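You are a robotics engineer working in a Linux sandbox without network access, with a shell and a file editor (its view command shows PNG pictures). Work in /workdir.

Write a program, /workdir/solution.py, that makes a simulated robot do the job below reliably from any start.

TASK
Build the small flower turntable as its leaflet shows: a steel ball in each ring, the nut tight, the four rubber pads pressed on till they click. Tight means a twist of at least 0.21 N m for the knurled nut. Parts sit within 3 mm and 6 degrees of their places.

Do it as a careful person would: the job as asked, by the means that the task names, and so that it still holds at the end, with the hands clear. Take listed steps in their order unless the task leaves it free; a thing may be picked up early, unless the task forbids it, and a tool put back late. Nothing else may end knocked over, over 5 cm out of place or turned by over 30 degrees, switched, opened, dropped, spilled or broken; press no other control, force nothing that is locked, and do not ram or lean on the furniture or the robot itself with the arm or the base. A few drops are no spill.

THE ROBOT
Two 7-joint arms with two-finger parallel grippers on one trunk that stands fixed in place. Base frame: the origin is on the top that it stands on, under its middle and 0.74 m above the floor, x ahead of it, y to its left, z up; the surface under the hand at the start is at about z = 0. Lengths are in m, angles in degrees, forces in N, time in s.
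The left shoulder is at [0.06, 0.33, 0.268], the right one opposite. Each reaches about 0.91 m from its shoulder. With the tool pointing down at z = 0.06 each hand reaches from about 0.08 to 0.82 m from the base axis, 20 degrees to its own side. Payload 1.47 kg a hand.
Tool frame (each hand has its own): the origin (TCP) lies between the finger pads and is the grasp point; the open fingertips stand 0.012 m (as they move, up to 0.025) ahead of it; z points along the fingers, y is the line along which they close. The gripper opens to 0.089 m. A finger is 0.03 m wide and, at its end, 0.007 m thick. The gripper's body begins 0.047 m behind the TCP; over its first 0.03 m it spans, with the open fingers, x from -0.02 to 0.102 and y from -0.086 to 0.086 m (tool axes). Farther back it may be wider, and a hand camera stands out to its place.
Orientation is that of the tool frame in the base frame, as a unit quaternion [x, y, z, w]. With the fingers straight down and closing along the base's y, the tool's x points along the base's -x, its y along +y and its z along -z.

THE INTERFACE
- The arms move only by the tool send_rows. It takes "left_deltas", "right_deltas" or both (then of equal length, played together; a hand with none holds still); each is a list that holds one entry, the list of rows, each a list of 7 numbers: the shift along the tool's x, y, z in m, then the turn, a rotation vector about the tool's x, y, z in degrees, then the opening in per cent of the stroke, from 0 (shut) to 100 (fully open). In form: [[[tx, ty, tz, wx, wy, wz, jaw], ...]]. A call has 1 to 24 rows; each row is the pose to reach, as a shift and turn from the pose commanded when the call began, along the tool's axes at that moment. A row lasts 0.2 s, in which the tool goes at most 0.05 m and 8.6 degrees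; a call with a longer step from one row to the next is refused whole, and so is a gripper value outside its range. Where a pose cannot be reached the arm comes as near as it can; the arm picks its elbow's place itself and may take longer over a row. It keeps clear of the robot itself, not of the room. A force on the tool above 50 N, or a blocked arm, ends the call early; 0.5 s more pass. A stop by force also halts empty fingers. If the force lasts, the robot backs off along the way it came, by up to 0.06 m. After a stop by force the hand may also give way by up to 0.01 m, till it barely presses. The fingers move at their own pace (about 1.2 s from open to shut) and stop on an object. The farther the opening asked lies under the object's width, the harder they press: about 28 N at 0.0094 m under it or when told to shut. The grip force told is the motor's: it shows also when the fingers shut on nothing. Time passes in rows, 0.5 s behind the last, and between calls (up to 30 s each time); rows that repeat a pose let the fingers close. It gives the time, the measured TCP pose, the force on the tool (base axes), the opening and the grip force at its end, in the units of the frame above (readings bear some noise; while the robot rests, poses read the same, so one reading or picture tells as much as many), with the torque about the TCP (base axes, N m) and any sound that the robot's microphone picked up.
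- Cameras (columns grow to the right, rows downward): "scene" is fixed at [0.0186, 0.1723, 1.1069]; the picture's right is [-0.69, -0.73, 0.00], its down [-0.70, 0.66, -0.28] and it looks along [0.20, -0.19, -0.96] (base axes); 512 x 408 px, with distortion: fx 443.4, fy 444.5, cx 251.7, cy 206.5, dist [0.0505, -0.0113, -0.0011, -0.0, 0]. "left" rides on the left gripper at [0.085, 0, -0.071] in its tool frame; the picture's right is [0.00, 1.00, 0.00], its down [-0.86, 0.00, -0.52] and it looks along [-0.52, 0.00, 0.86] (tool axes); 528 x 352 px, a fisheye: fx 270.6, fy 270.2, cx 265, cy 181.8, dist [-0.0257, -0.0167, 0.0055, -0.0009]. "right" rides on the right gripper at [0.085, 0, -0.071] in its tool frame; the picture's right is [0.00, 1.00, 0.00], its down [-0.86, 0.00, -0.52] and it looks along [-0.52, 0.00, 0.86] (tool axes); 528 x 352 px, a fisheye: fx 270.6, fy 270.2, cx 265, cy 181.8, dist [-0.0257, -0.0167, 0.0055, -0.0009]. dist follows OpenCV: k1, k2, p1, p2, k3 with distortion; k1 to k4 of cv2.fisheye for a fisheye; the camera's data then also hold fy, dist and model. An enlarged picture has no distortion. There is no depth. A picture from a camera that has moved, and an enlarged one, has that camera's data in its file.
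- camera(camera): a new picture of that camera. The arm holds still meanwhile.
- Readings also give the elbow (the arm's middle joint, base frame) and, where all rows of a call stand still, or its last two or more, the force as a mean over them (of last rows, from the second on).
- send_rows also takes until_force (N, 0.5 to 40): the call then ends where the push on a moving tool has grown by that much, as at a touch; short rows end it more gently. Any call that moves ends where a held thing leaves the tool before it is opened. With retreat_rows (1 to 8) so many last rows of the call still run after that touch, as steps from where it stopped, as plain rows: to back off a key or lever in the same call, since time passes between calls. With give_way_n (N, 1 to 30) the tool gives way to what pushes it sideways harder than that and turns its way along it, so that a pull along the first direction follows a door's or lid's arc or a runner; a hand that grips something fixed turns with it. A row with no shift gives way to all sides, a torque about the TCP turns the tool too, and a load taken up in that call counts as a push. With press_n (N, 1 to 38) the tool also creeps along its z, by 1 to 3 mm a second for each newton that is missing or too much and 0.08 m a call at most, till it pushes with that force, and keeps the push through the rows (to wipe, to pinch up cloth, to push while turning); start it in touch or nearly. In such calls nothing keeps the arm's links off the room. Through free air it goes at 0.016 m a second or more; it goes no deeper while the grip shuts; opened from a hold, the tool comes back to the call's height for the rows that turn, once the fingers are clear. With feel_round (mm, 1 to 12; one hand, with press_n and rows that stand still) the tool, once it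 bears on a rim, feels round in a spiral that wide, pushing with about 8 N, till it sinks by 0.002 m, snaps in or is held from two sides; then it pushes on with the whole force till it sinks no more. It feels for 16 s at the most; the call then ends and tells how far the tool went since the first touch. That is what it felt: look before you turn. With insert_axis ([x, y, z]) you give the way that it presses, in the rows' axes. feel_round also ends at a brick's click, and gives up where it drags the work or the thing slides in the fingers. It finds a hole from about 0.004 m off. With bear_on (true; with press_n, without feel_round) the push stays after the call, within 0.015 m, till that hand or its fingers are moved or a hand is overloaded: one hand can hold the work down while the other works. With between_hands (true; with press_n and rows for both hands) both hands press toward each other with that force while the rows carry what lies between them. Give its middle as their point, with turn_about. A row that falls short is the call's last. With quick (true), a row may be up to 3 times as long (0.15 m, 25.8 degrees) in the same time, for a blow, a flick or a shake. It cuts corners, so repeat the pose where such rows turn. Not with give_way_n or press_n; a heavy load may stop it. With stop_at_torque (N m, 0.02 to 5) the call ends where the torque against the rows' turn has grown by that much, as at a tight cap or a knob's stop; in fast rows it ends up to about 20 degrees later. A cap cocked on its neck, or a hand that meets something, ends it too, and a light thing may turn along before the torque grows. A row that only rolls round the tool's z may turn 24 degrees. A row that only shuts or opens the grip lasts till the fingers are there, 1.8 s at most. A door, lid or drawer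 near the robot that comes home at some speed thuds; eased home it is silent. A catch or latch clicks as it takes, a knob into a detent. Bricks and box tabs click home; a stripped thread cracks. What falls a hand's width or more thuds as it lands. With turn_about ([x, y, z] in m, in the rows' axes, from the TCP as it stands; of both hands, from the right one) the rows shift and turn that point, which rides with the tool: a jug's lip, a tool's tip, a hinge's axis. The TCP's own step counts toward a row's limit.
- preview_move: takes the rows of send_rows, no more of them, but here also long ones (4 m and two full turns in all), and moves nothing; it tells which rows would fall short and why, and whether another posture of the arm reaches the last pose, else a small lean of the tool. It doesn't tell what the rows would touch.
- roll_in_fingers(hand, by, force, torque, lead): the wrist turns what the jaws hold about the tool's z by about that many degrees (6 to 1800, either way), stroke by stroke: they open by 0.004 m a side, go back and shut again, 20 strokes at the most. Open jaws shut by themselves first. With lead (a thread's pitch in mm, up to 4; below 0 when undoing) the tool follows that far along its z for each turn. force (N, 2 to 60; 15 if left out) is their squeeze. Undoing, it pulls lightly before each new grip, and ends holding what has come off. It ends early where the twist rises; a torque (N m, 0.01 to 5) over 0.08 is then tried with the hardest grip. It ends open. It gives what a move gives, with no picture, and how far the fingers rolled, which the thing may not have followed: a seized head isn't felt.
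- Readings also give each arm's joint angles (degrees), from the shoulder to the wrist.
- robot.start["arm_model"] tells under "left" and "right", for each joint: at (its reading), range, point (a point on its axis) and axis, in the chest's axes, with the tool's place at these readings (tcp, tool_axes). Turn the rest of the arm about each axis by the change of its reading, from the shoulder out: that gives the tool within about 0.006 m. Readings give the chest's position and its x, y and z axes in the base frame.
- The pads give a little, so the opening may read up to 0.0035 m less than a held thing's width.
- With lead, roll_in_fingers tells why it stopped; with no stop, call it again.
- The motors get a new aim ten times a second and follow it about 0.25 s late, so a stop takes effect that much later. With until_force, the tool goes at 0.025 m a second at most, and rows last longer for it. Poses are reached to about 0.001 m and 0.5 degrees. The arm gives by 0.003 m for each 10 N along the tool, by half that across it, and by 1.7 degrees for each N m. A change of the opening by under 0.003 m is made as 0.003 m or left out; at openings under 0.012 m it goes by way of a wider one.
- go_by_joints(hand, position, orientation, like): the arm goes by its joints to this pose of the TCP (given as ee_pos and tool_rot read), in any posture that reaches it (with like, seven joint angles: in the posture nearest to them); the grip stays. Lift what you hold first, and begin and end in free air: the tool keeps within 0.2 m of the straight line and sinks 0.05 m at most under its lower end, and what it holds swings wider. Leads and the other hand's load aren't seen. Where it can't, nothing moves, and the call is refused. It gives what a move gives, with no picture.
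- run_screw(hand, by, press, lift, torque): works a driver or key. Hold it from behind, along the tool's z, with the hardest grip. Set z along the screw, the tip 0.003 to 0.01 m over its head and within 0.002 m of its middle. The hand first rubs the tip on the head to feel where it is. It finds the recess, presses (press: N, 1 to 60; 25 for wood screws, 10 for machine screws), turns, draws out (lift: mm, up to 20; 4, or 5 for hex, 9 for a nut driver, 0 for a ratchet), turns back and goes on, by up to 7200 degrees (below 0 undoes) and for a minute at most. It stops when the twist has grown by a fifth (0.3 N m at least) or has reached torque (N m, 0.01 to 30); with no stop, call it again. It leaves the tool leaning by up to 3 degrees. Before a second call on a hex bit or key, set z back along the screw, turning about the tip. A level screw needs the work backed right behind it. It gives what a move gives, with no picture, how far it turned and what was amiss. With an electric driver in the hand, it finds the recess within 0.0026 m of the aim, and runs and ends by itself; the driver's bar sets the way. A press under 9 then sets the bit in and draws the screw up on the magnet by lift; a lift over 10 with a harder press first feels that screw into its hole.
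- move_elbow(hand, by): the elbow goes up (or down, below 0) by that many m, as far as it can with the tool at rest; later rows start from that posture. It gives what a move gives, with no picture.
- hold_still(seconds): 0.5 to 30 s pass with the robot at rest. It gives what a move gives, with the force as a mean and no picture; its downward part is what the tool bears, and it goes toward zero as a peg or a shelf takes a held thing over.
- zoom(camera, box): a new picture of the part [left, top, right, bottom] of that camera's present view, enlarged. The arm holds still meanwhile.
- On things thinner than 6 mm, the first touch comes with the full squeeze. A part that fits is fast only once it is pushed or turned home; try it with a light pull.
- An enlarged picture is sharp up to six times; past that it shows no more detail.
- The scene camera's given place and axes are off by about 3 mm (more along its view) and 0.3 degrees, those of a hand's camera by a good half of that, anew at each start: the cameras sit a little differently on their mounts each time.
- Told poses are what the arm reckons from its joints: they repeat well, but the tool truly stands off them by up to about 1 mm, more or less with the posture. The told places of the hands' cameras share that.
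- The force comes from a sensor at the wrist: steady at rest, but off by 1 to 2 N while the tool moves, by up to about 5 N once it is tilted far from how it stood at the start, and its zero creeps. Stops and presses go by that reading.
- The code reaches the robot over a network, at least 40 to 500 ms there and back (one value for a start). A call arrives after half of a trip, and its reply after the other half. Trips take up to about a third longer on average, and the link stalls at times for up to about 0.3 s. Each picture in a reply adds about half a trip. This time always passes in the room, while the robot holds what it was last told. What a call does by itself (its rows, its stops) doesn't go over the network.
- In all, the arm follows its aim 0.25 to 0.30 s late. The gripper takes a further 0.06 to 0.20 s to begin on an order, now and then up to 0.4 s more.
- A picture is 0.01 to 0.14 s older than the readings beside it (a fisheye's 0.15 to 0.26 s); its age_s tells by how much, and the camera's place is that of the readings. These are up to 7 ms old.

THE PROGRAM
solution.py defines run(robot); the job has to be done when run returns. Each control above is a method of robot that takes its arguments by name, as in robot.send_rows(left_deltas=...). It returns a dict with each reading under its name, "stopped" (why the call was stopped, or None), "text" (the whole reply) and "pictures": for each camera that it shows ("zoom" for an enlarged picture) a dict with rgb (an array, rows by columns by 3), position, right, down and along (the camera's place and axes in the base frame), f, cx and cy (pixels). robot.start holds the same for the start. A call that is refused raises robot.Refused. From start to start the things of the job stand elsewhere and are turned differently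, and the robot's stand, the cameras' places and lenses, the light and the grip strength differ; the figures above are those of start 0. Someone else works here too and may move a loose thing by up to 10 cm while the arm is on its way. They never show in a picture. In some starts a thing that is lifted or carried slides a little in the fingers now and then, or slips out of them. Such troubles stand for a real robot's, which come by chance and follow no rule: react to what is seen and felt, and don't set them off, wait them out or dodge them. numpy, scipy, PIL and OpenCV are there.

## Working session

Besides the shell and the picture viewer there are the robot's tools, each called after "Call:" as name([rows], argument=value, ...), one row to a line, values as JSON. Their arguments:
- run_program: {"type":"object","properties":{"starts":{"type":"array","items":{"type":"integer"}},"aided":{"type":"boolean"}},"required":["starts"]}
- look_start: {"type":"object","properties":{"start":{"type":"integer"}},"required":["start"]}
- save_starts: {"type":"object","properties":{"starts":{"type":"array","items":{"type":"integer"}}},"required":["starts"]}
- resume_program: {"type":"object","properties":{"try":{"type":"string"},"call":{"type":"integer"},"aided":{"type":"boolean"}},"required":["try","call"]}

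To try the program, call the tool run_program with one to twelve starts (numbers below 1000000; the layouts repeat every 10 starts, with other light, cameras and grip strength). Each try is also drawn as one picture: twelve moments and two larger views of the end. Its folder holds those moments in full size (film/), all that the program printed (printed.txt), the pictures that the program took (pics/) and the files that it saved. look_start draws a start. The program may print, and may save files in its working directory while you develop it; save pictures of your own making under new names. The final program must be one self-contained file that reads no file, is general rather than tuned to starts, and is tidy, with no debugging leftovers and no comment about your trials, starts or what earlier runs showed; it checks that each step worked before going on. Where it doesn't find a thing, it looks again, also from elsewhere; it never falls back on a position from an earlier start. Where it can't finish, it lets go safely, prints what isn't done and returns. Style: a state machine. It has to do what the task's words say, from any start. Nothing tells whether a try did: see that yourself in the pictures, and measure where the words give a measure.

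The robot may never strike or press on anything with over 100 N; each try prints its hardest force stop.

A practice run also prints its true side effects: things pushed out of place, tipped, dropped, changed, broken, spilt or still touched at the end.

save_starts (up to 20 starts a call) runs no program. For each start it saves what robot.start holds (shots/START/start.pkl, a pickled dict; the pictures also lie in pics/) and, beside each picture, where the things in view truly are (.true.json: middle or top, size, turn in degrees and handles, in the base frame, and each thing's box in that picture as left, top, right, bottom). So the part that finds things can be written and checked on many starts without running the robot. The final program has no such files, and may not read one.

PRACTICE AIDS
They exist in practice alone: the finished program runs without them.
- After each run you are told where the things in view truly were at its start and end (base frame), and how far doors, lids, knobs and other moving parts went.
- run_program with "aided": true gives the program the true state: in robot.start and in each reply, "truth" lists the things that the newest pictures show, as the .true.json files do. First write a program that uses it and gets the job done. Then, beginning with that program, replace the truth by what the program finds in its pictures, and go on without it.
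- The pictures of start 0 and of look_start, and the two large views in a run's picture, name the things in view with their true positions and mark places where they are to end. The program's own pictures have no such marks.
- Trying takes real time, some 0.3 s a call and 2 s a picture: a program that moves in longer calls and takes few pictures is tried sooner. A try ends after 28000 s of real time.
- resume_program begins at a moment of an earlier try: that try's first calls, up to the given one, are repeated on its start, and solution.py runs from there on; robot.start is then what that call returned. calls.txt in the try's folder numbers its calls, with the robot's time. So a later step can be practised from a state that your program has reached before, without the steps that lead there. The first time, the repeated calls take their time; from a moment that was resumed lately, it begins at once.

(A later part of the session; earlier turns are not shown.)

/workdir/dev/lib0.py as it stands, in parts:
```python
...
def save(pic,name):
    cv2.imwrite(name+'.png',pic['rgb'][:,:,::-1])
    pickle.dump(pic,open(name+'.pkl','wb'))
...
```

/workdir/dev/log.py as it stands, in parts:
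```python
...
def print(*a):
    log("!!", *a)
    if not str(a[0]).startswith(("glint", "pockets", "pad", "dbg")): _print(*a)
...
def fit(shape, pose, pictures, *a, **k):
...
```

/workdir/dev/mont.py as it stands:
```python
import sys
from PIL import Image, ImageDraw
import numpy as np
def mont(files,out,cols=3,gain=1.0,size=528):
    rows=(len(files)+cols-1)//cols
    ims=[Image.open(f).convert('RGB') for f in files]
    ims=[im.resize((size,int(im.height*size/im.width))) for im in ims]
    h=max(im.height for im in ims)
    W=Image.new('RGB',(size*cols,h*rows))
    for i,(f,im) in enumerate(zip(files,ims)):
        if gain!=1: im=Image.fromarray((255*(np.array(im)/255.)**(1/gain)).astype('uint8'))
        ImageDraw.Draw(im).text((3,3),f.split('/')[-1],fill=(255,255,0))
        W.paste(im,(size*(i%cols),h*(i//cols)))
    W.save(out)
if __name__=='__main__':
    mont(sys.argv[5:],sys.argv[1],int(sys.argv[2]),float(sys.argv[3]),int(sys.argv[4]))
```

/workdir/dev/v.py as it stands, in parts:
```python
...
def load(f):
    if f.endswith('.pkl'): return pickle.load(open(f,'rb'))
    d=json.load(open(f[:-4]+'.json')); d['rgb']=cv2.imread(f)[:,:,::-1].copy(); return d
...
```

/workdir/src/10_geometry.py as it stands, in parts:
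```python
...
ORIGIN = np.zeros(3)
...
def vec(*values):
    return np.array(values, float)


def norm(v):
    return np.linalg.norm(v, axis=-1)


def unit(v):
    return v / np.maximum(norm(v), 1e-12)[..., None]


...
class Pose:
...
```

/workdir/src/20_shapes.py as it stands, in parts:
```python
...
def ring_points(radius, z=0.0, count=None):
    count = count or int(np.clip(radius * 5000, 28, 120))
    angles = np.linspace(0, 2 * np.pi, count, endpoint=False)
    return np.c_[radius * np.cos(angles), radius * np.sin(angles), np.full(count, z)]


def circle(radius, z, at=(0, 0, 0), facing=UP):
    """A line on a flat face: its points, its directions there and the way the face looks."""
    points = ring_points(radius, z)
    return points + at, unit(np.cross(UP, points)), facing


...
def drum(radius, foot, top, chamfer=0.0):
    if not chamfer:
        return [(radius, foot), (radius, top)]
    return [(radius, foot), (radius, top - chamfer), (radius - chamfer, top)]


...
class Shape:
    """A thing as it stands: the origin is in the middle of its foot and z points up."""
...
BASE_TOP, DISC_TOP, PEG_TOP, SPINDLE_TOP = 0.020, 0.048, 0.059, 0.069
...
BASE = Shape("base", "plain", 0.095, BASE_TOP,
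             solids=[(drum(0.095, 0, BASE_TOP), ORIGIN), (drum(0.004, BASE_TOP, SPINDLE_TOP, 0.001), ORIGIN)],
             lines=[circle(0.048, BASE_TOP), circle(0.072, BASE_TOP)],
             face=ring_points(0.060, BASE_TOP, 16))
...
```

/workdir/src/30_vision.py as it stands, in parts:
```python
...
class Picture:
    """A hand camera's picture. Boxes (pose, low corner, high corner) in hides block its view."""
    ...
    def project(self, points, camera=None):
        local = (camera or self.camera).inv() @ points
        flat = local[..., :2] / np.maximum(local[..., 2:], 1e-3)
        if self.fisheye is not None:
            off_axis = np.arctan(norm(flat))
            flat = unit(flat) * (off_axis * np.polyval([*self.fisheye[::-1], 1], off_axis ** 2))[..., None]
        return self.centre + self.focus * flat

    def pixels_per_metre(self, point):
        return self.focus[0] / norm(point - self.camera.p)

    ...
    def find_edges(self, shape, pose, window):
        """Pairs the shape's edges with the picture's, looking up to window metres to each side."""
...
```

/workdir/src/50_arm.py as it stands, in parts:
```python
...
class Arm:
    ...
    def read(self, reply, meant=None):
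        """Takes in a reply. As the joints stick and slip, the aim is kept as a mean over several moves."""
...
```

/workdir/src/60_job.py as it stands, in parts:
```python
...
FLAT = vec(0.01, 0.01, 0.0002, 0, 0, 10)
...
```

```bash
cd /workdir; R=runs/018_start6; python3 dev/mont.py /tmp/m.png 3 1.0 528 $R/f036_cage.jpg $R/f043_cage.jpg $R/f049_cage.jpg $R/f052_cage.jpg $R/f059_cage.jpg $R/f064_cage.jpg; sed -n 200,262p $R/log.txt | cut -c1-170
```

```text
== inspect cage t=312.0
   313.9 r send_ n=6  p=[288.6 -41.4 160.1] gap=41.7 F=[-0.1, -0.2, 0.7] q3,4,7=[6.0, 143.7, 4.9]  
    fit#34 base score 0.80 at [287.79 -41.34   0.35] moved [-0.59  0.61 -0.02] yaw 1.3 tilt 0.0
    fit#35 cage score 0.84 at [288.75 -39.66  20.38] moved [ 0.96 -0.32  0.02] yaw 23.0 tilt 0.0
    fit#36 cage score 0.84 at [288.72 -39.69  20.29] moved [ 0.93  1.64 -0.07] yaw 23.0 tilt 0.0
== approach ball t=313.9
   318.6 r send_ n=17  p=[ 380.2 -414.3  100.1] gap=27.6 F=[0.3, 0.0, 0.9] q3,4,7=[-19.0, 155.0, 31.2]  
    fit#37 ball block score 1.00 at [ 324.16 -435.51    3.67] moved [2.16 0.49 3.67] yaw -56.3 tilt 0.0
    glint 0.99 at [ 388.22 -418.     11.  ]
== approach ball t=318.6
   319.7 r send_ n=1  p=[ 388.6 -417.8   99.5] gap=27.6 F=[-0.1, -0.2, 0.8] q3,4,7=[-19.3, 153.4, 30.4]  
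    fit#38 ball block score 1.00 at [ 323.87 -435.35    3.03] moved [1.7  0.16 3.03] yaw -56.5 tilt 0.0
    glint 0.90 at [ 387.98 -418.05   11.  ]
== pick ball t=319.7
   321.2 r send_ n=3  p=[ 387.6 -418.2   55.6] gap=27.6 F=[0.1, 0.2, 1.0] q3,4,7=[-20.2, 155.4, 27.8]  
   324.0 r send_ n=11 {'until_force': 3.0} p=[ 388.1 -418.1   38.8] gap=27.6 F=[0.1, -0.2, 1.1] q3,4,7=[-20.1, 155.7, 26.1] stopped in row 11 (right hand): the force on t
   324.8 r send_ n=1  p=[ 388.1 -417.8   39.6] gap=27.6 F=[0.0, -0.2, 0.9] q3,4,7=[-20.1, 155.8, 26.2]  
   326.3 r send_ n=1  p=[ 388.  -417.8   39.5] gap=15.9 F=[-0.4, -0.4, 1.0] q3,4,7=[-20.1, 155.8, 25.7]  
   327.3 r send_ n=2  p=[ 388.  -417.9   55.8] gap=15.9 F=[-0.2, -0.2, 0.5] q3,4,7=[-20.0, 155.4, 27.4]  
== mount ball t=327.3
   332.5 r send_ n=22  p=[342.  -17.9  88.5] gap=15.9 F=[0.0, -0.3, 0.7] q3,4,7=[11.5, 138.3, 25.5]  
   333.3 r send_ n=1  p=[343.2 -17.6  88.2] gap=15.9 F=[-0.1, -0.4, 0.7] q3,4,7=[11.5, 137.5, 26.0]  
   334.2 r send_ n=1  p=[343.5 -17.9  86.9] gap=15.9 F=[0.0, -0.3, 0.3] q3,4,7=[11.4, 137.5, 26.0]  
   335.0 r send_ n=1  p=[343.1 -18.1  87.4] gap=15.9 F=[0.0, -0.2, 0.6] q3,4,7=[11.4, 138.2, 25.9]  
   336.1 r send_ n=2  p=[342.9 -17.7  60.2] gap=15.9 F=[0.0, -0.1, 0.4] q3,4,7=[11.3, 139.0, 26.6]  
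   337.8 r send_ n=8 {'until_force': 4.0} p=[343.5 -18.2  53.9] gap=15.9 F=[0.0, -0.2, 1.6] q3,4,7=[11.2, 139.2, 26.8] stopped in row 6 (right hand): the force on the too
   339.1 r send_ n=1  p=[343.4 -18.3  53.8] gap=24.3 F=[0.2, -0.1, 1.0] q3,4,7=[11.2, 139.1, 26.8]  
   340.5 r send_ n=4  p=[342.5 -17.7  94.3] gap=24.3 F=[0.1, -0.3, 0.9] q3,4,7=[11.9, 138.0, 25.3]  
== inspect ball t=340.5
   342.4 r send_ n=6  p=[287.6 -40.7 160.3] gap=24.3 F=[0.0, -0.1, 1.1] q3,4,7=[13.2, 143.8, 18.7]  
    fit#39 base score 0.79 at [288.22 -41.48   0.34] moved [-1.57 -0.14 -0.02] yaw -2.0 tilt 0.0
    fit#40 cage score 0.84 at [288.32 -40.37  20.32] moved [ 0.1   1.11 -0.04] yaw 22.5 tilt 0.0
    glint 0.84 at [343.64 -18.48  20.36]
    glint 0.31 at [311.14  13.97  20.36]
    glint 0.64 at [265.22  13.93  20.36]
    glint 0.45 at [232.77 -18.56  20.36]
    glint 0.26 at [232.8  -64.48  20.36]
    glint 0.44 at [265.3  -96.93  20.36]
    glint 0.89 at [311.22 -96.9   20.36]
    glint 0.79 at [343.67 -64.4   20.36]
== approach ball t=342.4
   346.7 r send_ n=15  p=[ 364.8 -383.2  100.5] gap=28.5 F=[0.0, -0.2, 0.8] q3,4,7=[-18.5, 159.0, -12.9]  
    fit#41 ball block score 1.00 at [ 323.78 -432.7     3.64] moved [-0.09  0.65  3.64] yaw -56.4 tilt 0.0
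    glint 0.97 at [ 364.59 -380.32   11.  ]
== pick ball t=346.7
   348.4 r send_ n=4  p=[ 364.7 -380.4   55.2] gap=28.5 F=[0.1, 0.0, 1.1] q3,4,7=[-19.2, 161.4, -13.4]  
   351.2 r send_ n=11 {'until_force': 3.0} p=[ 365.3 -380.3   39. ] gap=28.5 F=[0.0, -0.5, 1.6] q3,4,7=[-19.6, 161.7, -14.7] stopped in row 11 (right hand): the force on 
   352.0 r send_ n=1  p=[ 364.3 -380.9   39.8] gap=28.5 F=[-0.1, -0.1, 0.8] q3,4,7=[-20.0, 161.6, -15.7]  
   353.5 r send_ n=1  p=[ 364.5 -381.    39.9] gap=15.9 F=[0.2, -0.5, 1.0] q3,4,7=[-19.9, 161.6, -15.6]  
   354.5 r send_ n=2  p=[ 363.8 -380.9   55.9] gap=15.9 F=[0.2, -0.6, 0.6] q3,4,7=[-19.4, 161.3, -14.4]  
== mount ball t=354.5
   359.0 r send_ n=19  p=[232.5 -63.2  87.5] gap=15.9 F=[0.0, -0.2, 0.6] q3,4,7=[12.4, 158.5, 0.8]  
   359.9 r send_ n=1  p=[232.7 -66.1  87.2] gap=15.9 F=[0.1, -0.3, 0.6] q3,4,7=[12.2, 159.0, 0.5]  
   360.7 r send_ n=1  p=[232.5 -64.9  87.6] gap=15.9 F=[-0.3, 0.3, 0.5] q3,4,7=[12.2, 158.5, 0.5]  
   361.8 r send_ n=2  p=[233.4 -64.6  60.6] gap=15.9 F=[0.3, -0.2, 0.5] q3,4,7=[12.7, 159.4, 1.1]  
   362.6 r send_ n=1  p=[233.4 -64.6  60.9] gap=15.9 F=[0.2, -0.2, 0.5] q3,4,7=[12.7, 159.5, 1.1]  
   364.4 r send_ n=8 {'until_force': 4.0} p=[232.8 -64.9  54.2] gap=15.9 F=[0.3, 0.1, 1.2] q3,4,7=[12.9, 159.8, 1.4] stopped in row 6 (right hand): the force on the tool 
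   365.7 r send_ n=1  p=[232.7 -65.   54.1] gap=24.3 F=[0.0, 0.0, 0.7] q3,4,7=[12.9, 159.8, 1.4]  
   367.1 r send_ n=4  p=[232.3 -64.9  94.1] gap=24.3 F=[0.3, -0.2, 0.6] q3,4,7=[12.3, 158.1, 0.2]  
== inspect ball t=367.1
   369.4 r send_ n=7  p=[288.5 -41.9 160.2] gap=24.3 F=[0.2, -0.3, 1.0] q3,4,7=[10.5, 144.1, 3.6]  
    fit#42 base score 0.82 at [287.89 -41.42   0.35] moved [-0.33  0.06 -0.01] yaw 2.7 tilt 0.0
    fit#43 cage score 0.81 at [287.34 -40.39  20.28] moved [-0.55  1.04 -0.08] yaw 22.8 tilt 0.0
```

View /tmp/m.png

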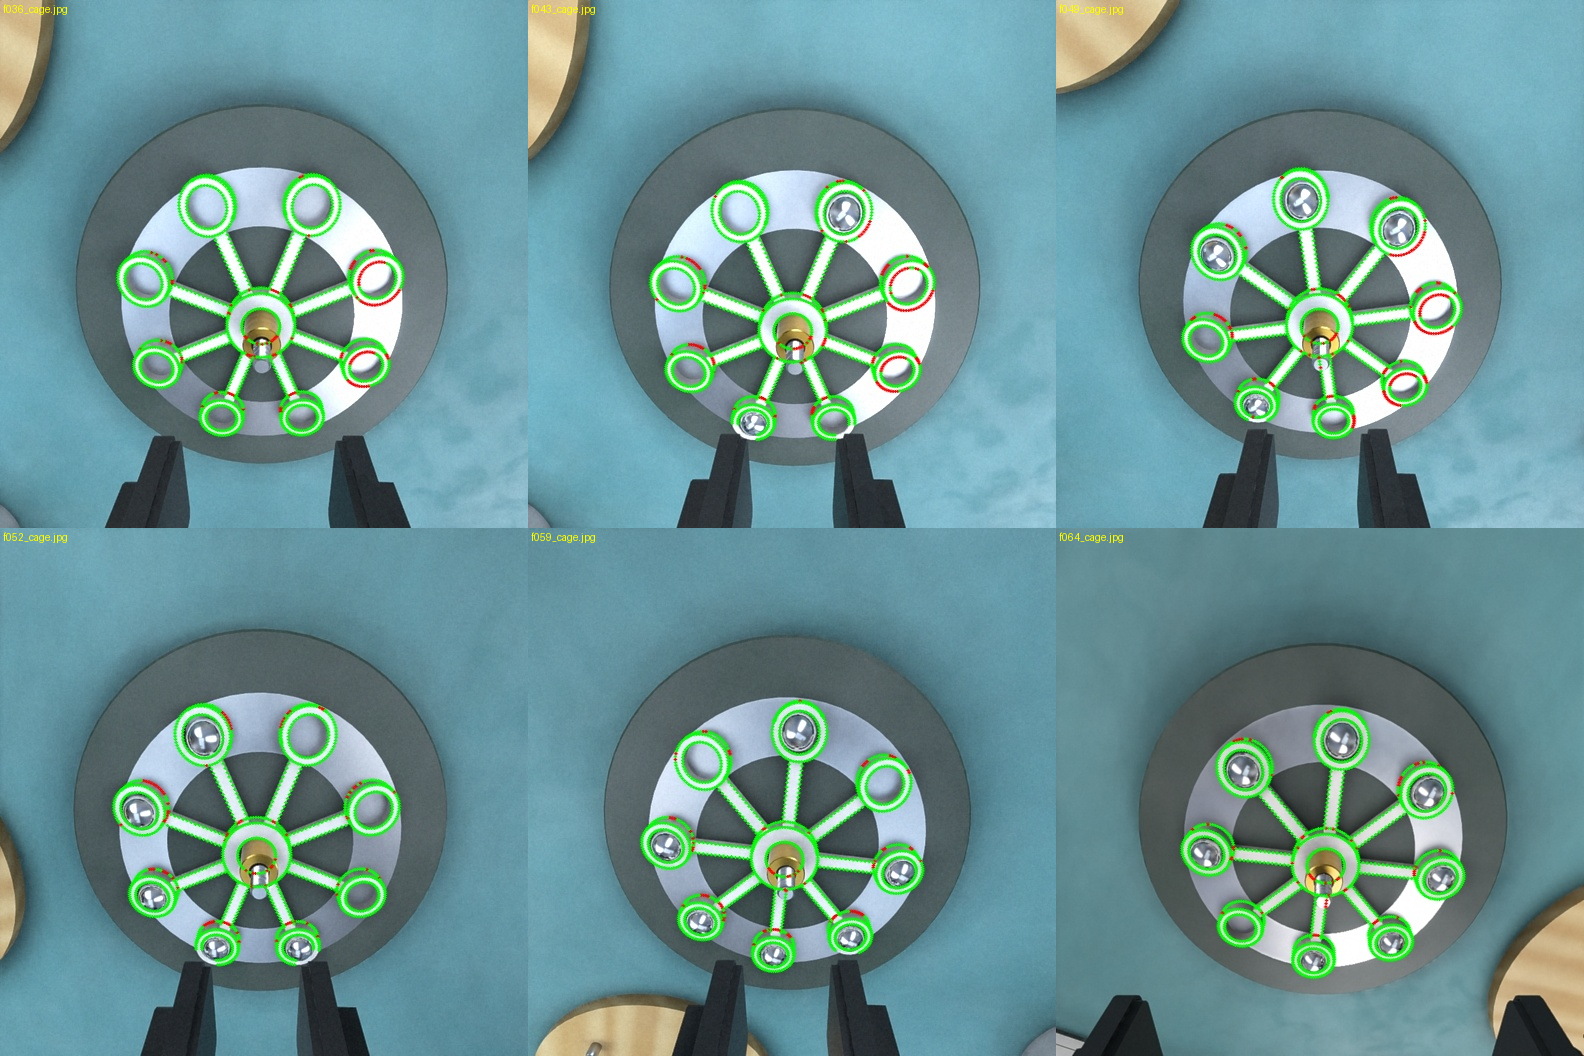

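```bash
cd /workdir; R=runs/018_start6; sed -n 541,590p $R/log.txt | cut -c1-200; sed -n 657,712p $R/log.txt | cut -c1-170
```

```text
== mount washer t=614.9
   618.1 r send_ n=12  p=[289.1 -42.  124.7] gap=27.6 F=[0.4, -0.3, 0.0] q3,4,7=[3.3, 146.8, -87.3]  
   619.1 r send_ n=1  p=[289.5 -42.5 124.9] gap=27.6 F=[0.3, -0.2, 0.1] q3,4,7=[3.3, 146.8, -87.4]  
    fit#73 washer score 0.98 at [288.63 -41.69  99.55] moved [-0.65  0.46  0.11] yaw 37.9 tilt 0.1
    fit#74 pin score 0.97 at [288.41 -41.58  69.36] moved [-0.39  0.51  0.  ] yaw 0.0 tilt 0.0
   620.3 r send_ n=2  p=[289.3 -43.2  98.1] gap=27.6 F=[-0.1, -0.2, 0.1] q3,4,7=[3.4, 148.5, -87.2]  
   621.2 r send_ n=1  p=[289.3 -42.9  98.4] gap=27.6 F=[0.1, -0.2, 0.3] q3,4,7=[3.4, 148.5, -87.2]  
   622.0 r send_ n=1  p=[289.5 -42.   98.4] gap=27.6 F=[0.4, -0.1, 0.4] q3,4,7=[3.5, 148.3, -87.1]  
   625.6 r send_ n=14 {'until_force': 4.0} p=[289.5 -42.2  75.1] gap=27.6 F=[0.3, 0.1, 0.8] q3,4,7=[3.7, 149.4, -86.9] stopped in row 14 (right hand): the force on the tool changed by as much as was a
   626.8 r send_ n=1  p=[289.5 -42.2  75. ] gap=36.0 F=[0.1, 0.1, 0.7] q3,4,7=[3.6, 149.4, -86.9]  
   628.3 r send_ n=4  p=[289.3 -42.3 114.9] gap=36.0 F=[0.2, 0.0, 0.2] q3,4,7=[3.8, 147.5, -87.3]  
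== inspect washer t=628.3
   629.8 r send_ n=4  p=[289.1 -41.5 160.5] gap=36.0 F=[0.2, 0.2, 0.4] q3,4,7=[4.1, 143.4, -84.5]  
    fit#75 disc score 0.83 at [288.71 -42.24  36.44] moved [-0.09 -0.16  0.08] yaw -111.9 tilt 0.0
    fit#76 washer score 0.62 at [288.76 -42.39  48.23] moved [ 0.05 -0.15 -1.13] yaw 0.0 tilt 0.0
== approach nut t=629.8
   633.5 r send_ n=13  p=[ 459.3 -283.4   86.6] gap=42.0 F=[0.3, -0.1, 0.8] q3,4,7=[-23.0, 141.8, -153.4]  
    fit#77 nut score 0.94 at [ 460.52 -283.44    0.84] moved [0.12 0.06 0.84] yaw -0.0 tilt 0.0
== pick nut t=633.5
   635.2 r send_ n=4  p=[ 461.1 -283.5   38.8] gap=42.0 F=[0.3, -0.1, 0.5] q3,4,7=[-21.1, 142.9, -158.3]  
   636.0 r send_ n=1  p=[ 460.3 -282.5   38.7] gap=42.0 F=[0.2, -0.3, 0.6] q3,4,7=[-21.1, 143.0, -158.1]  
   636.9 r send_ n=1  p=[ 460.9 -283.4   39.1] gap=42.0 F=[0.1, -0.3, 0.7] q3,4,7=[-21.1, 142.9, -158.3]  
   639.5 r send_ n=10 {'until_force': 3.0} p=[ 460.4 -283.3   23.7] gap=42.0 F=[0.2, 0.2, 1.2] q3,4,7=[-19.8, 143.1, -159.9] stopped in row 10 (right hand): the force on the tool changed by as much as
   640.4 r send_ n=1  p=[ 460.5 -283.3   25.8] gap=42.0 F=[0.5, -0.1, 0.5] q3,4,7=[-19.8, 142.5, -160.2]  
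   641.8 r send_ n=1  p=[ 460.5 -283.3   25.8] gap=29.7 F=[0.4, 0.1, 0.6] q3,4,7=[-19.8, 142.5, -160.2]  
   642.9 r send_ n=2  p=[ 460.2 -283.6   41.6] gap=29.7 F=[0.5, -0.1, 0.0] q3,4,7=[-20.6, 142.4, -158.4]  
== mount nut t=642.9
   646.9 r send_ n=17  p=[287.7 -42.4 125.1] gap=29.7 F=[0.4, 0.0, -0.1] q3,4,7=[2.3, 146.6, -133.0]  
   647.8 r send_ n=1  p=[288.8 -42.6 124.7] gap=29.7 F=[0.0, -0.1, 0.0] q3,4,7=[2.5, 146.4, -132.0]  
    fit#78 nut score 0.75 at [289.01 -42.1   99.6 ] moved [0.09 0.59 0.26] yaw 22.8 tilt 0.1
    fit#79 pin score 0.94 at [287.94 -41.39  69.36] moved [-0.78  0.85  0.  ] yaw 0.0 tilt 0.0
   649.0 r send_ n=2  p=[287.7 -42.4  97.2] gap=29.7 F=[0.1, -0.1, 0.0] q3,4,7=[2.7, 148.1, -131.7]  
   650.7 r send_ n=6 {'until_force': 4.0} p=[287.9 -42.3  90.5] gap=29.1 F=[0.3, -0.1, 0.9] q3,4,7=[2.8, 148.4, -131.7] stopped in row 5 (right hand): the force on the tool changed by as much as was a
== tighten nut t=650.7
   715.9 r roll_ n=0 {'by': 1080, 'torque': 0.3} p=[289.5 -42.1  87.4] gap=44.1 F=[0.1, 0.1, 0.3] q3,4,7=[25.5, 148.6, 45.7]  
   779.4 r roll_ n=0 {'by': 1080, 'torque': 0.3} p=[288.8 -41.9  84.5] gap=42.0 F=[0.4, -0.4, 0.2] q3,4,7=[35.2, 149.3, 155.1]  
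   802.8 r roll_ n=0 {'by': 1080, 'torque': 0.3} p=[288.7 -41.9  84.2] gap=42.0 F=[0.0, -0.3, 0.6] q3,4,7=[28.2, 149.1, 57.1] the twist at the wrist rose to the torque asked for 
   804.3 r send_ n=4  p=[288.3 -42.5 124.6] gap=42.0 F=[0.3, -0.4, 0.5] q3,4,7=[27.1, 146.9, 54.4]  
== inspect nut t=804.3
   805.7 r go_by n=0  p=[288.7 -42.3 124.2] gap=42.0 F=[0.3, -0.2, 0.7] q3,4,7=[1.3, 146.9, 60.1]  
   807.0 r send_ n=3  p=[288.1 -42.7 160.3] gap=42.0 F=[0.1, -0.5, 0.4] q3,4,7=[2.6, 143.8, 66.0]  
    fit#80 disc score 0.84 at [289.21 -42.2   36.74] moved [0.5  0.04 0.38] yaw -111.9 tilt 0.0
    fit#81 nut score 0.81 at [289.19 -42.31  60.37] moved [-0.02 -0.1   3.  ] yaw 0.0 tilt 0.0
!! INSPECT: a nut isn't in its place.
== recover nut t=807.0
== calibrate nut t=807.0
== inspect nut t=807.0
   808.2 r send_ n=1  p=[289.3 -41.9 160.6] gap=42.0 F=[0.4, -0.3, 0.5] q3,4,7=[2.5, 143.6, 65.9]  
    fit#82 disc score 0.84 at [289.39 -42.07  36.51] moved [0.18 0.13 0.15] yaw -111.9 tilt 0.0
    fit#83 nut score 0.84 at [289.47 -42.21  60.24] moved [ 0.08 -0.15  2.88] yaw 0.0 tilt 0.0
== pick pad t=942.9
   944.5 l send_ n=3  p=[520.4 177.7  53.7] gap=36.0 F=[0.1, -0.2, 0.0] q3,4,7=[7.0, 124.8, 141.0]  
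   945.4 l send_ n=1  p=[520.2 177.7  53.5] gap=36.0 F=[0.0, -0.2, 0.0] q3,4,7=[7.0, 124.9, 141.0]  
   946.2 l send_ n=1  p=[519.6 179.   52.3] gap=36.0 F=[0.0, -0.2, -0.2] q3,4,7=[7.0, 125.1, 140.9]  
   950.2 l send_ n=17 {'until_force': 3.0} p=[520.2 178.9  24.6] gap=36.0 F=[-0.4, -0.1, 1.0] q3,4,7=[6.2, 125.3, 141.4] stopped in row 17 (left hand): the force on the t
   951.0 l send_ n=1  p=[519.1 177.7  33.1] gap=36.0 F=[0.1, -0.3, -0.1] q3,4,7=[6.4, 126.0, 141.4]  
   952.9 l send_ n=1  p=[519.1 177.8  33. ] gap=21.9 F=[-0.2, -0.1, 0.0] q3,4,7=[6.3, 126.0, 141.4]  
   953.9 l send_ n=2  p=[518.7 178.2  49.1] gap=21.9 F=[-0.1, -0.3, -0.1] q3,4,7=[6.5, 125.9, 141.0]  
== mount pad t=953.9
   958.3 l send_ n=18  p=[263.9  20.  122.2] gap=21.9 F=[0.0, -0.2, -0.2] q3,4,7=[25.3, 146.6, 134.3]  
   959.1 l send_ n=1  p=[263.6  18.5 122. ] gap=21.9 F=[0.0, -0.1, -0.1] q3,4,7=[25.4, 146.4, 134.6]  
    fit#88 pad score 0.60 at [262.85  18.11  89.72] moved [-0.9  -0.36 -0.06] yaw -37.1 tilt 0.4
    fit#89 pin score 0.76 at [263.7   18.34  59.6 ] moved [-0.44 -0.38  0.  ] yaw 0.0 tilt 0.0
   960.4 l send_ n=2  p=[264.4  18.4  95.1] gap=21.9 F=[0.0, -0.4, -0.1] q3,4,7=[26.2, 147.9, 136.2]  
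   962.9 l send_ n=8 {'until_force': 4.0} p=[264.7  18.4  81.9] gap=24.0 F=[-0.1, -0.3, 0.7] q3,4,7=[26.5, 148.4, 137.2] stopped in row 8 (left hand): the force on the to
   964.5 l send_ n=5 {'until_force': 24.0} p=[265.8  18.3  79. ] gap=23.7 F=[-2.0, 5.4, 14.8] q3,4,7=[26.5, 148.6, 137.7]  snap
!! pad snap [ 1.42 -0.38 -1.88]
   966.6 l send_ n=1  p=[265.8  18.4  79.2] gap=32.1 F=[0.1, -0.2, 0.1] q3,4,7=[26.5, 148.5, 137.4]  
   968.0 l send_ n=4  p=[264.4  18.4 112.6] gap=32.1 F=[0.2, -0.3, -0.1] q3,4,7=[26.0, 146.9, 135.1]  
== inspect pad t=968.0
   969.4 l go_by n=0  p=[263.6  19.1 112.4] gap=32.1 F=[0.0, -0.2, 0.0] q3,4,7=[7.3, 147.1, 138.4]  
   971.3 l send_ n=6  p=[290.7 -42.2 161.1] gap=32.1 F=[0.0, -0.5, 0.4] q3,4,7=[8.4, 130.2, 133.0]  
    fit#90 disc score 0.71 at [288.64 -41.98  35.7 ] moved [-1.18  0.1  -0.9 ] yaw -114.6 tilt 0.0
    fit#91 pad score 0.33 at [ 310.89 -103.85   49.53] moved [-0.77 -0.02  0.93] yaw 0.0 tilt 0.0
    fit#92 pad score 0.12 at [350.18 -19.    50.08] moved [-0.31 -0.05  1.48] yaw -0.0 tilt 0.0
    fit#93 pad score 1.00 at [265.39  19.64  46.28] moved [-0.23 -0.23 -2.32] yaw -0.0 tilt 0.0
    fit#94 pad score 0.21 at [226.58 -64.9   46.74] moved [-0.21  0.11 -1.86] yaw -0.0 tilt 0.0
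== approach pad t=971.3
   976.0 l send_ n=16  p=[465.4 320.   93.6] gap=36.0 F=[-0.2, -0.5, 0.2] q3,4,7=[-23.9, 140.9, 130.9]  
    fit#95 pad score 1.00 at [465.42 322.19   0.92] moved [-0.28  0.59  0.92] yaw -0.0 tilt 0.0
    fit#96 pad score 0.54 at [464.37 323.39  25.72] moved [-1.04  1.2  -0.19] yaw 8.7 tilt 180.0
== pick pad t=976.0
   977.7 l send_ n=3  p=[465.1 321.6  52.4] gap=36.0 F=[0.1, -0.5, 0.2] q3,4,7=[-23.0, 142.1, 127.4]  
   978.5 l send_ n=1  p=[465.  321.8  52.3] gap=36.0 F=[0.1, -0.4, -0.1] q3,4,7=[-23.0, 142.2, 127.3]  
   979.4 l send_ n=1  p=[465.9 322.2  52.3] gap=36.0 F=[0.0, -0.3, 0.3] q3,4,7=[-22.9, 142.0, 126.7]  
   983.3 l send_ n=17 {'until_force': 3.0} p=[465.8 322.7  24.2] gap=36.0 F=[0.0, -0.4, 0.8] q3,4,7=[-21.2, 142.2, 123.5] stopped in row 17 (left hand): the force on the 
   984.2 l send_ n=1  p=[464.6 321.8  32.4] gap=36.0 F=[-0.1, -0.3, 0.3] q3,4,7=[-21.8, 142.5, 124.6]  
   986.0 l send_ n=1  p=[465.3 321.8  32.2] gap=21.9 F=[-0.1, -0.3, 0.6] q3,4,7=[-21.8, 142.3, 125.0]  
   987.0 l send_ n=2  p=[465.4 321.2  48.9] gap=21.9 F=[0.1, -0.2, 0.1] q3,4,7=[-22.8, 142.2, 127.0]  
== mount pad t=987.0
   992.5 l send_ n=24  p=[230.4 -57.4 119.1] gap=21.9 F=[0.1, -0.5, -0.2] q3,4,7=[11.2, 135.5, 131.1]  
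   993.4 l send_ n=1  p=[227.7 -64.3 121.1] gap=21.9 F=[-0.1, -0.5, 0.0] q3,4,7=[11.5, 134.8, 130.3]  
   994.2 l send_ n=1  p=[227.2 -65.7 122.2] gap=21.9 F=[0.0, -0.3, 0.0] q3,4,7=[11.6, 134.5, 130.4]  
   995.1 l send_ n=1  p=[226.7 -64.7 120.9] gap=21.9 F=[-0.3, -0.3, 0.1] q3,4,7=[11.6, 134.9, 130.4]  
    fit#97 pad score 0.53 at [226.67 -64.73  89.04] moved [-0.04 -0.19 -0.05] yaw -67.0 tilt 0.3
    fit#98 pin score 0.81 at [227.3  -65.82  59.6 ] moved [ 0.51 -0.82  0.  ] yaw 0.0 tilt 0.0
   996.4 l send_ n=2  p=[227.5 -66.3  94.3] gap=23.7 F=[-0.2, -0.5, 0.2] q3,4,7=[11.7, 135.8, 131.3]  
   998.4 l send_ n=7 {'until_force': 4.0} p=[227.8 -66.1  81.4] gap=24.0 F=[0.0, -0.2, 1.7] q3,4,7=[11.6, 136.4, 131.7]  
  1000.1 l send_ n=5 {'until_force': 24.0} p=[228.8 -69.7  80.8] gap=24.0 F=[-0.5, -0.7, 14.2] q3,4,7=[11.6, 136.2, 131.8]  
!! pad  [ 1.51 -3.84  0.34]
  1002.5 l send_ n=1  p=[229.  -69.3  81.5] gap=32.1 F=[0.1, -0.5, 0.3] q3,4,7=[11.6, 136.2, 131.8]  
  1003.9 l send_ n=4  p=[227.  -66.2 112.1] gap=32.1 F=[0.0, -0.8, 0.1] q3,4,7=[12.1, 135.2, 130.7]  
!! MOUNT: the left arm didn't get through: out of reach.
== recover pad t=1003.9
  1005.2 l send_ n=1  p=[227.1 -66.2 112. ] gap=39.9 F=[0.1, -0.7, 0.0] q3,4,7=[12.1, 135.1, 130.7]  
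  1006.4 l send_ n=3  p=[226.9 -66.1 140.9] gap=39.9 F=[-0.1, -0.4, 0.3] q3,4,7=[12.2, 133.4, 130.0]  
```

```bash
cd /workdir; R=runs/018_start6; python3 - <<'E'
from PIL import Image
R='/workdir/runs/018_start6/'
for f,box in [('f081_nut',(200,270,330,400)),('f076_washer',(200,270,330,400))]:
    Image.open(R+f+'.jpg').crop(box).resize((528,528),Image.BICUBIC).save('/tmp/'+f+'.png')
E
python3 dev/mont.py /tmp/m.png 3 1.6 528 /tmp/f081_nut.png /tmp/f076_washer.png $R/f078_nut.jpg $R/f088_pad.jpg $R/f097_pad.jpg $R/f090_disc.jpg
```

```text
(no output)
```

View /tmp/m.png

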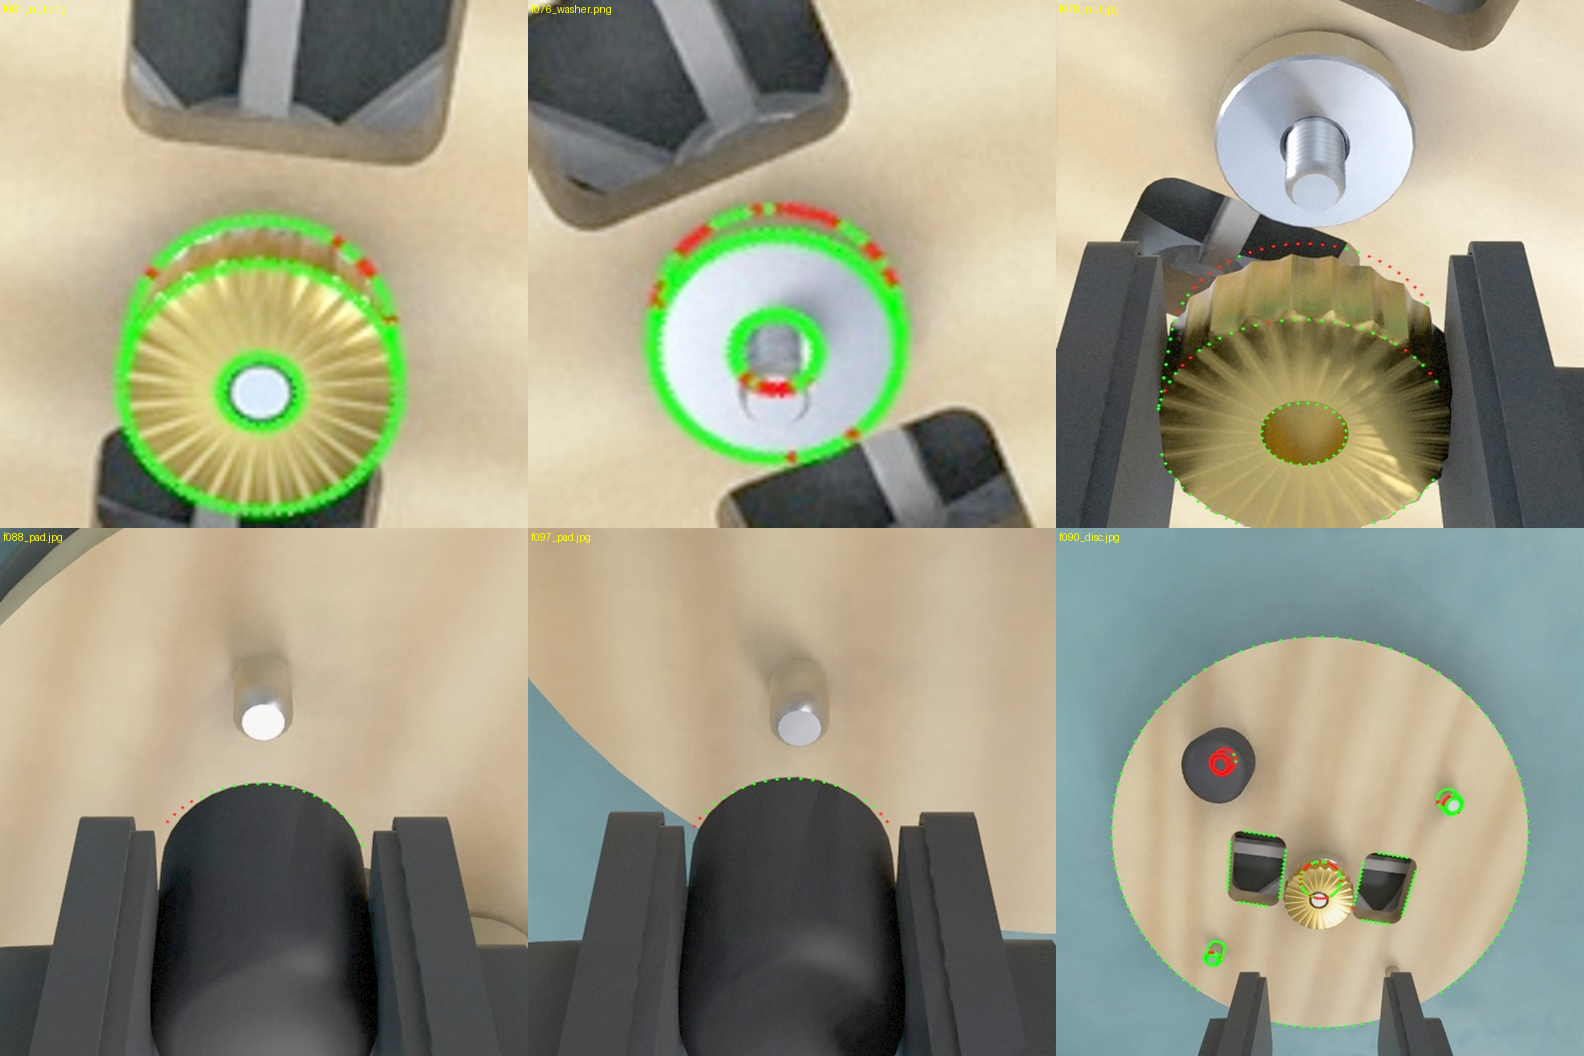

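```bash
cd /workdir; R=runs/018_start6; cat > /tmp/idx.py <<'E'
import sys,glob,cv2,numpy as np,os
R=sys.argv[1]
P={f:cv2.resize(cv2.imread(f),(32,32),interpolation=cv2.INTER_AREA).astype(float) for f in sorted(glob.glob(R+'/pics/*zoom.png'))}
for n in sys.argv[2:]:
    for f in glob.glob(f'{R}/f{int(n):03d}_*.jpg'):
        a=cv2.resize(cv2.imread(f),(32,32),interpolation=cv2.INTER_AREA).astype(float)
        print(os.path.basename(f),os.path.basename(min(P,key=lambda k:np.median(abs(P[k]-a))+0.1*abs(P[k]-a).mean())))
E
python3 /tmp/idx.py $R 77 78 81 83 85 90 93 76 88 97; grep -n "mount \[" $R/log.txt | cut -c1-200
```

```text
f077_nut.jpg 407_zoom.png
f078_nut.jpg 417_zoom.png
f081_nut.jpg 428_zoom.png
f083_nut.jpg 430_zoom.png
f085_nut.jpg 506_zoom.png
f090_disc.jpg 528_zoom.png
f093_pad.jpg 528_zoom.png
f076_washer.jpg 405_zoom.png
f088_pad.jpg 519_zoom.png
f097_pad.jpg 542_zoom.png
43:    fit#5 base score 0.83 at [288.74 -41.75   0.6 ] moved [-0.79  0.19  0.  ] yaw 0.0 tilt 0.1 mount [-0.3  -0.47  0.09] [0.05 0.18 0.12]
148:    fit#23 base score 0.81 at [288.24 -41.78   0.36] moved [1.56 0.71 0.  ] yaw 0.0 tilt 0.2 mount [ 1.94  1.2  -1.82] [-0.1  -0.08  0.07]
```

```bash
cd /workdir; R=runs/018_start6; python3 - <<'E'
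from PIL import Image
R='/workdir/runs/018_start6/pics/'
for f,box in [('407',(150,150,380,380)),('428',(200,270,330,400)),('417',(60,180,440,560))]:
    Image.open(R+f+'_zoom.png').crop(box).resize((528,528),Image.BICUBIC).save('/tmp/'+f+'.png')
E
python3 dev/mont.py /tmp/m.png 3 1.3 528 /tmp/407.png /tmp/428.png /tmp/417.png; python3 - <<'E'
import json
for t in json.load(open('/workdir/shots/6/pics/000_scene.true.json'))['things']:
    if 'nut' in t['name'] or 'pad' in t['name']: print(t)
E
```

```text
{'name': 'knurled nut', 'centre': [0.462, -0.284, 0.006], 'size': [0.03, 0.03, 0.012], 'yaw': -75.0, 'tilt': 0, 'foot_top_z': [0.0, 0.012], 'box': [297, 237, 311, 245]}
{'name': 'rubber pad', 'centre': [0.459, 0.096, 0.013], 'size': [0.024, 0.024, 0.025], 'yaw': -51.0, 'tilt': 0, 'foot_top_z': [0.0, 0.025], 'box': [208, 284, 223, 304]}
{'name': 'rubber pad', 'centre': [0.521, 0.179, 0.013], 'size': [0.024, 0.024, 0.025], 'yaw': -65.0, 'tilt': 0, 'foot_top_z': [0.0, 0.025], 'box': [145, 294, 161, 316]}
```

View /tmp/m.png

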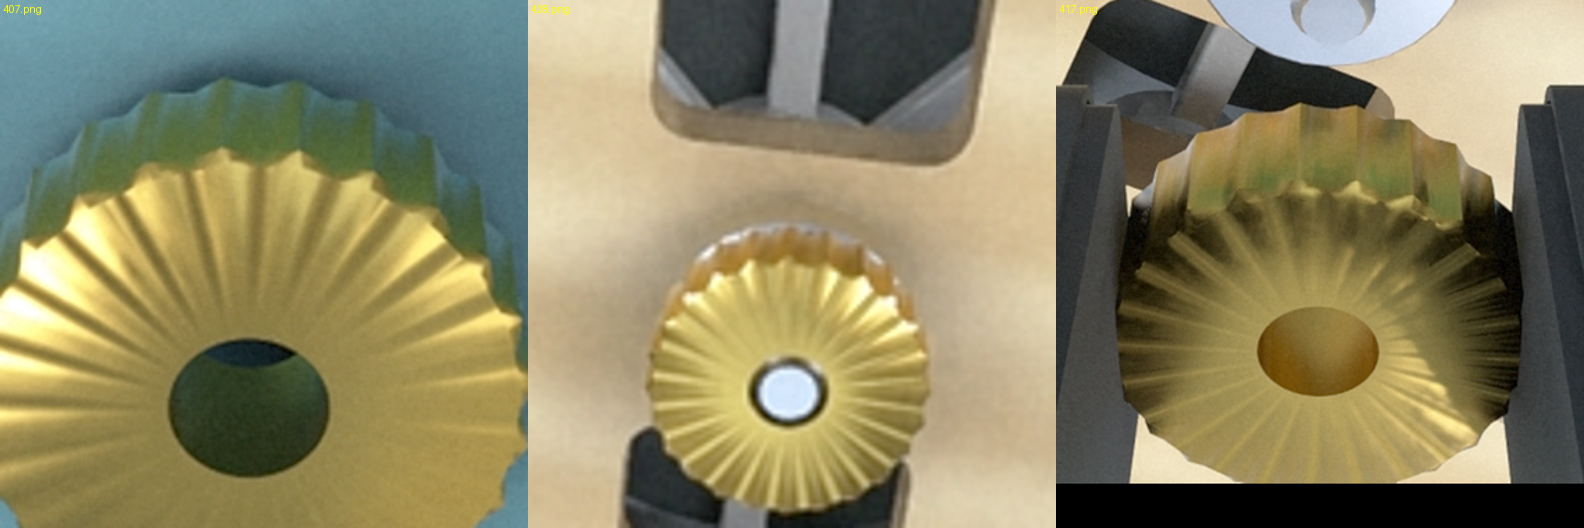

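```bash
cd /workdir; python3 - <<'E'
import re
p='/workdir/src/20_shapes.py'; s=open(p).read()
s=s.replace("solids=[(drum(0.095, 0, BASE_TOP), ORIGIN), (drum(0.004, BASE_TOP, SPINDLE_TOP, 0.001), ORIGIN)],\n             lines=[circle(0.048, BASE_TOP), circle(0.072, BASE_TOP)],",
"solids=[(drum(0.095, 0, BASE_TOP, 0.001), ORIGIN), (drum(0.004, BASE_TOP, SPINDLE_TOP, 0.001), ORIGIN)],\n             lines=[circle(0.0479, BASE_TOP), circle(0.0721, BASE_TOP)],")
open(p,'w').write(s)
E
cat >> dev/v.py <<'E'
def residuals(S,pose,p,w=0.001):
    res={}
    pts,px,ac,ok=p.find_edges(S,pose,w)
    pr=p.project(pose@pts); out=unit(p.project(pose@(pts+1e-4*unit(pts*(1,1,0))))-pr)
    d=((px-pr)*out).sum(1)/p.pixels_per_metre(pose.p)*1000
    for q,dd,o in zip(pts,d,ok):
        if o: res.setdefault((float(round(norm(q[:2])*1000,1)),float(round(q[2]*1000,1))),[]).append(dd)
    return {a:(len(b),round(float(np.median(b)),2)) for a,b in sorted(res.items()) if len(b)>8}
E
cat > /tmp/b.py <<'E'
exec(open('/workdir/dev/v.py').read())
R='/workdir/runs/018_start6/pics/'
pics=[Picture(load(R+f+'_zoom.png')) for f in ['051','060','064','072','081']]
f=fit(BASE,Pose(vec(.288,-.0415,.0004)),pics,vec(0.01,0.01,0,0.3,0.3,0),0.004,mount_freedom=vec(0.002,0.002,0.003,0.2,0.2,0.2)); M=f.mount; print(f.score,f.pose.p)
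for prof in ([(0.0146,0),(0.0146,0.012)],[(0.0136,0),(0.0146,0.001),(0.0146,0.011),(0.014,0.012)],[(0.012,0),(0.0146,0.0015),(0.0146,0.012)],[(0.012,0),(0.0144,0.001),(0.0144,0.012)]):
  S=Shape('nut','brass',0.0146,0.012,[(prof,ORIGIN)],[circle(0.0042,0.012)],ring_points(0.009,0.012,12))
  for n,p0 in (('407',(460.5,-283.4,0.4)),('417',(289,-42.1,99.4)),('428',(288.3,-41.6,57.4))):
    p=Picture(load(R+n+'_zoom.png'),M)
    g=fit(S,Pose(vec(*p0)/1000),[p],FLAT); print(n,round(g.score,2),g.pose.p*1000,residuals(S,g.pose,p,0.0015))
  print()
E
python3 /tmp/b.py
```

```text
0.9600546261522704 [ 0.2883 -0.0416  0.0004]
407 0.92 [ 460.6694 -283.4441    0.4746] {(4.2, 12.0): (28, 0.11), (14.6, 0.0): (32, -0.45), (14.6, 12.0): (73, -0.01)}
417 0.78 [289.2852 -42.2306  99.3828] {(4.2, 12.0): (28, 0.15), (14.6, 0.0): (33, -0.71), (14.6, 12.0): (59, -0.01)}
428 0.77 [287.931  -42.1467  57.6222] {(4.2, 12.0): (28, 0.06), (14.6, 0.0): (33, 0.1), (14.6, 12.0): (73, 0.27)}

407 0.7 [ 461.0945 -283.6054    0.669 ] {(4.2, 12.0): (28, 0.1), (14.0, 12.0): (70, 0.6), (14.6, 1.0): (33, 0.03), (14.6, 11.0): (27, 0.13)}
417 0.62 [288.7116 -42.2124  99.8381] {(4.2, 12.0): (28, 0.11), (14.0, 12.0): (58, 0.41), (14.6, 1.0): (33, -0.7), (14.6, 11.0): (14, 0.04)}
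428 0.54 [287.2476 -41.5518  57.5209] {(4.2, 12.0): (28, -0.47), (14.0, 12.0): (64, 0.4), (14.6, 1.0): (32, -0.02), (14.6, 11.0): (40, 0.22)}

407 0.97 [ 460.7568 -283.4542    0.4159] {(4.2, 12.0): (28, 0.14), (14.6, 1.5): (33, -0.21), (14.6, 12.0): (73, 0.02)}
417 0.85 [289.4042 -42.2037  99.3169] {(4.2, 12.0): (28, 0.15), (14.6, 1.5): (33, -0.15), (14.6, 12.0): (56, -0.02)}
428 0.74 [287.6281 -42.095   57.4255] {(4.2, 12.0): (28, -0.0), (14.6, 1.5): (33, -0.33), (14.6, 12.0): (73, 0.25)}

407 0.89 [ 460.5637 -283.3601    0.7612] {(4.2, 12.0): (28, 0.12), (14.4, 1.0): (32, -0.27), (14.4, 12.0): (72, 0.2)}
417 0.76 [289.0093 -42.1528  99.6625] {(4.2, 12.0): (28, 0.11), (14.4, 1.0): (32, -0.35), (14.4, 12.0): (56, 0.06)}
428 0.7 [287.4191 -41.9138  57.3952] {(4.2, 12.0): (28, -0.16), (14.4, 1.0): (32, -0.15), (14.4, 12.0): (72, 0.39)}
```

```bash
cd /workdir; R=runs/018_start6; python3 /tmp/idx.py $R 66 67 68 69 70 71 25 26 30; grep -n "fit#\(6[5-9]\|7[01]\|2[4-9]\|30\) " $R/log.txt | cut -c1-150
```

```text
f066_disc.jpg 373_zoom.png
f067_pin.jpg 373_zoom.png
f068_disc.jpg 380_zoom.png
f069_disc.jpg 380_zoom.png
f070_disc.jpg 384_zoom.png
f071_washer.jpg 384_zoom.png
f025_bush.jpg 156_zoom.png
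f026_bush.jpg 158_zoom.png
f030_bush.jpg 176_zoom.png
152:    fit#24 base score 0.83 at [288.06 -41.78   0.35] moved [-0.62  0.71 -0.01] yaw -2.5 tilt 0.0
153:    fit#25 bush score 0.21 at [287.81 -41.49  20.34] moved [-0.26  0.29 -0.02] yaw -0.0 tilt 0.0
156:    fit#26 bush score 0.95 at [ 430.05 -155.94    0.53] moved [-0.15 -0.04  0.53] yaw -0.0 tilt 0.0
168:    fit#27 bush score 0.92 at [287.74 -42.11  99.46] moved [-0.71  0.06  0.07] yaw -225.1 tilt 0.2
169:    fit#28 pin score 0.94 at [288.3  -41.8   69.36] moved [ 0.23 -0.02  0.  ] yaw 0.0 tilt 0.0
176:    fit#29 base score 0.88 at [288.38 -41.95   0.61] moved [ 0.32 -0.17  0.25] yaw 0.1 tilt 0.0
177:    fit#30 bush score 0.75 at [288.12 -41.89  19.18] moved [-0.26  0.06 -1.19] yaw -0.0 tilt 0.0
500:    fit#65 disc score 0.94 at [274.46 192.14  -0.14] moved [ 0.46  0.14 -0.14] yaw -72.8 tilt 0.0
513:    fit#66 disc score 1.00 at [288.83 -41.69  52.66] moved [ 0.2  -0.21  0.21] yaw -112.6 tilt 0.3
514:    fit#67 pin score 0.91 at [289.38 -41.35  69.6 ] moved [0.73 0.55 0.  ] yaw 0.0 tilt 0.0
521:    fit#68 disc score 0.88 at [289.52 -42.16  36.45] moved [ 0.87 -0.27 -0.15] yaw -112.1 tilt 0.0
522:    fit#69 disc score 0.88 at [289.52 -42.16  36.41] moved [ 0.    0.   -0.19] yaw -112.1 tilt 0.0
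528:    fit#70 disc score 0.89 at [288.8  -42.08  36.35] moved [-0.71  0.08 -0.02] yaw -111.9 tilt 0.0
529:    fit#71 washer score 0.24 at [289.17 -42.79  49.42] moved [ 0.36 -0.7   0.05] yaw -0.0 tilt 0.0
```

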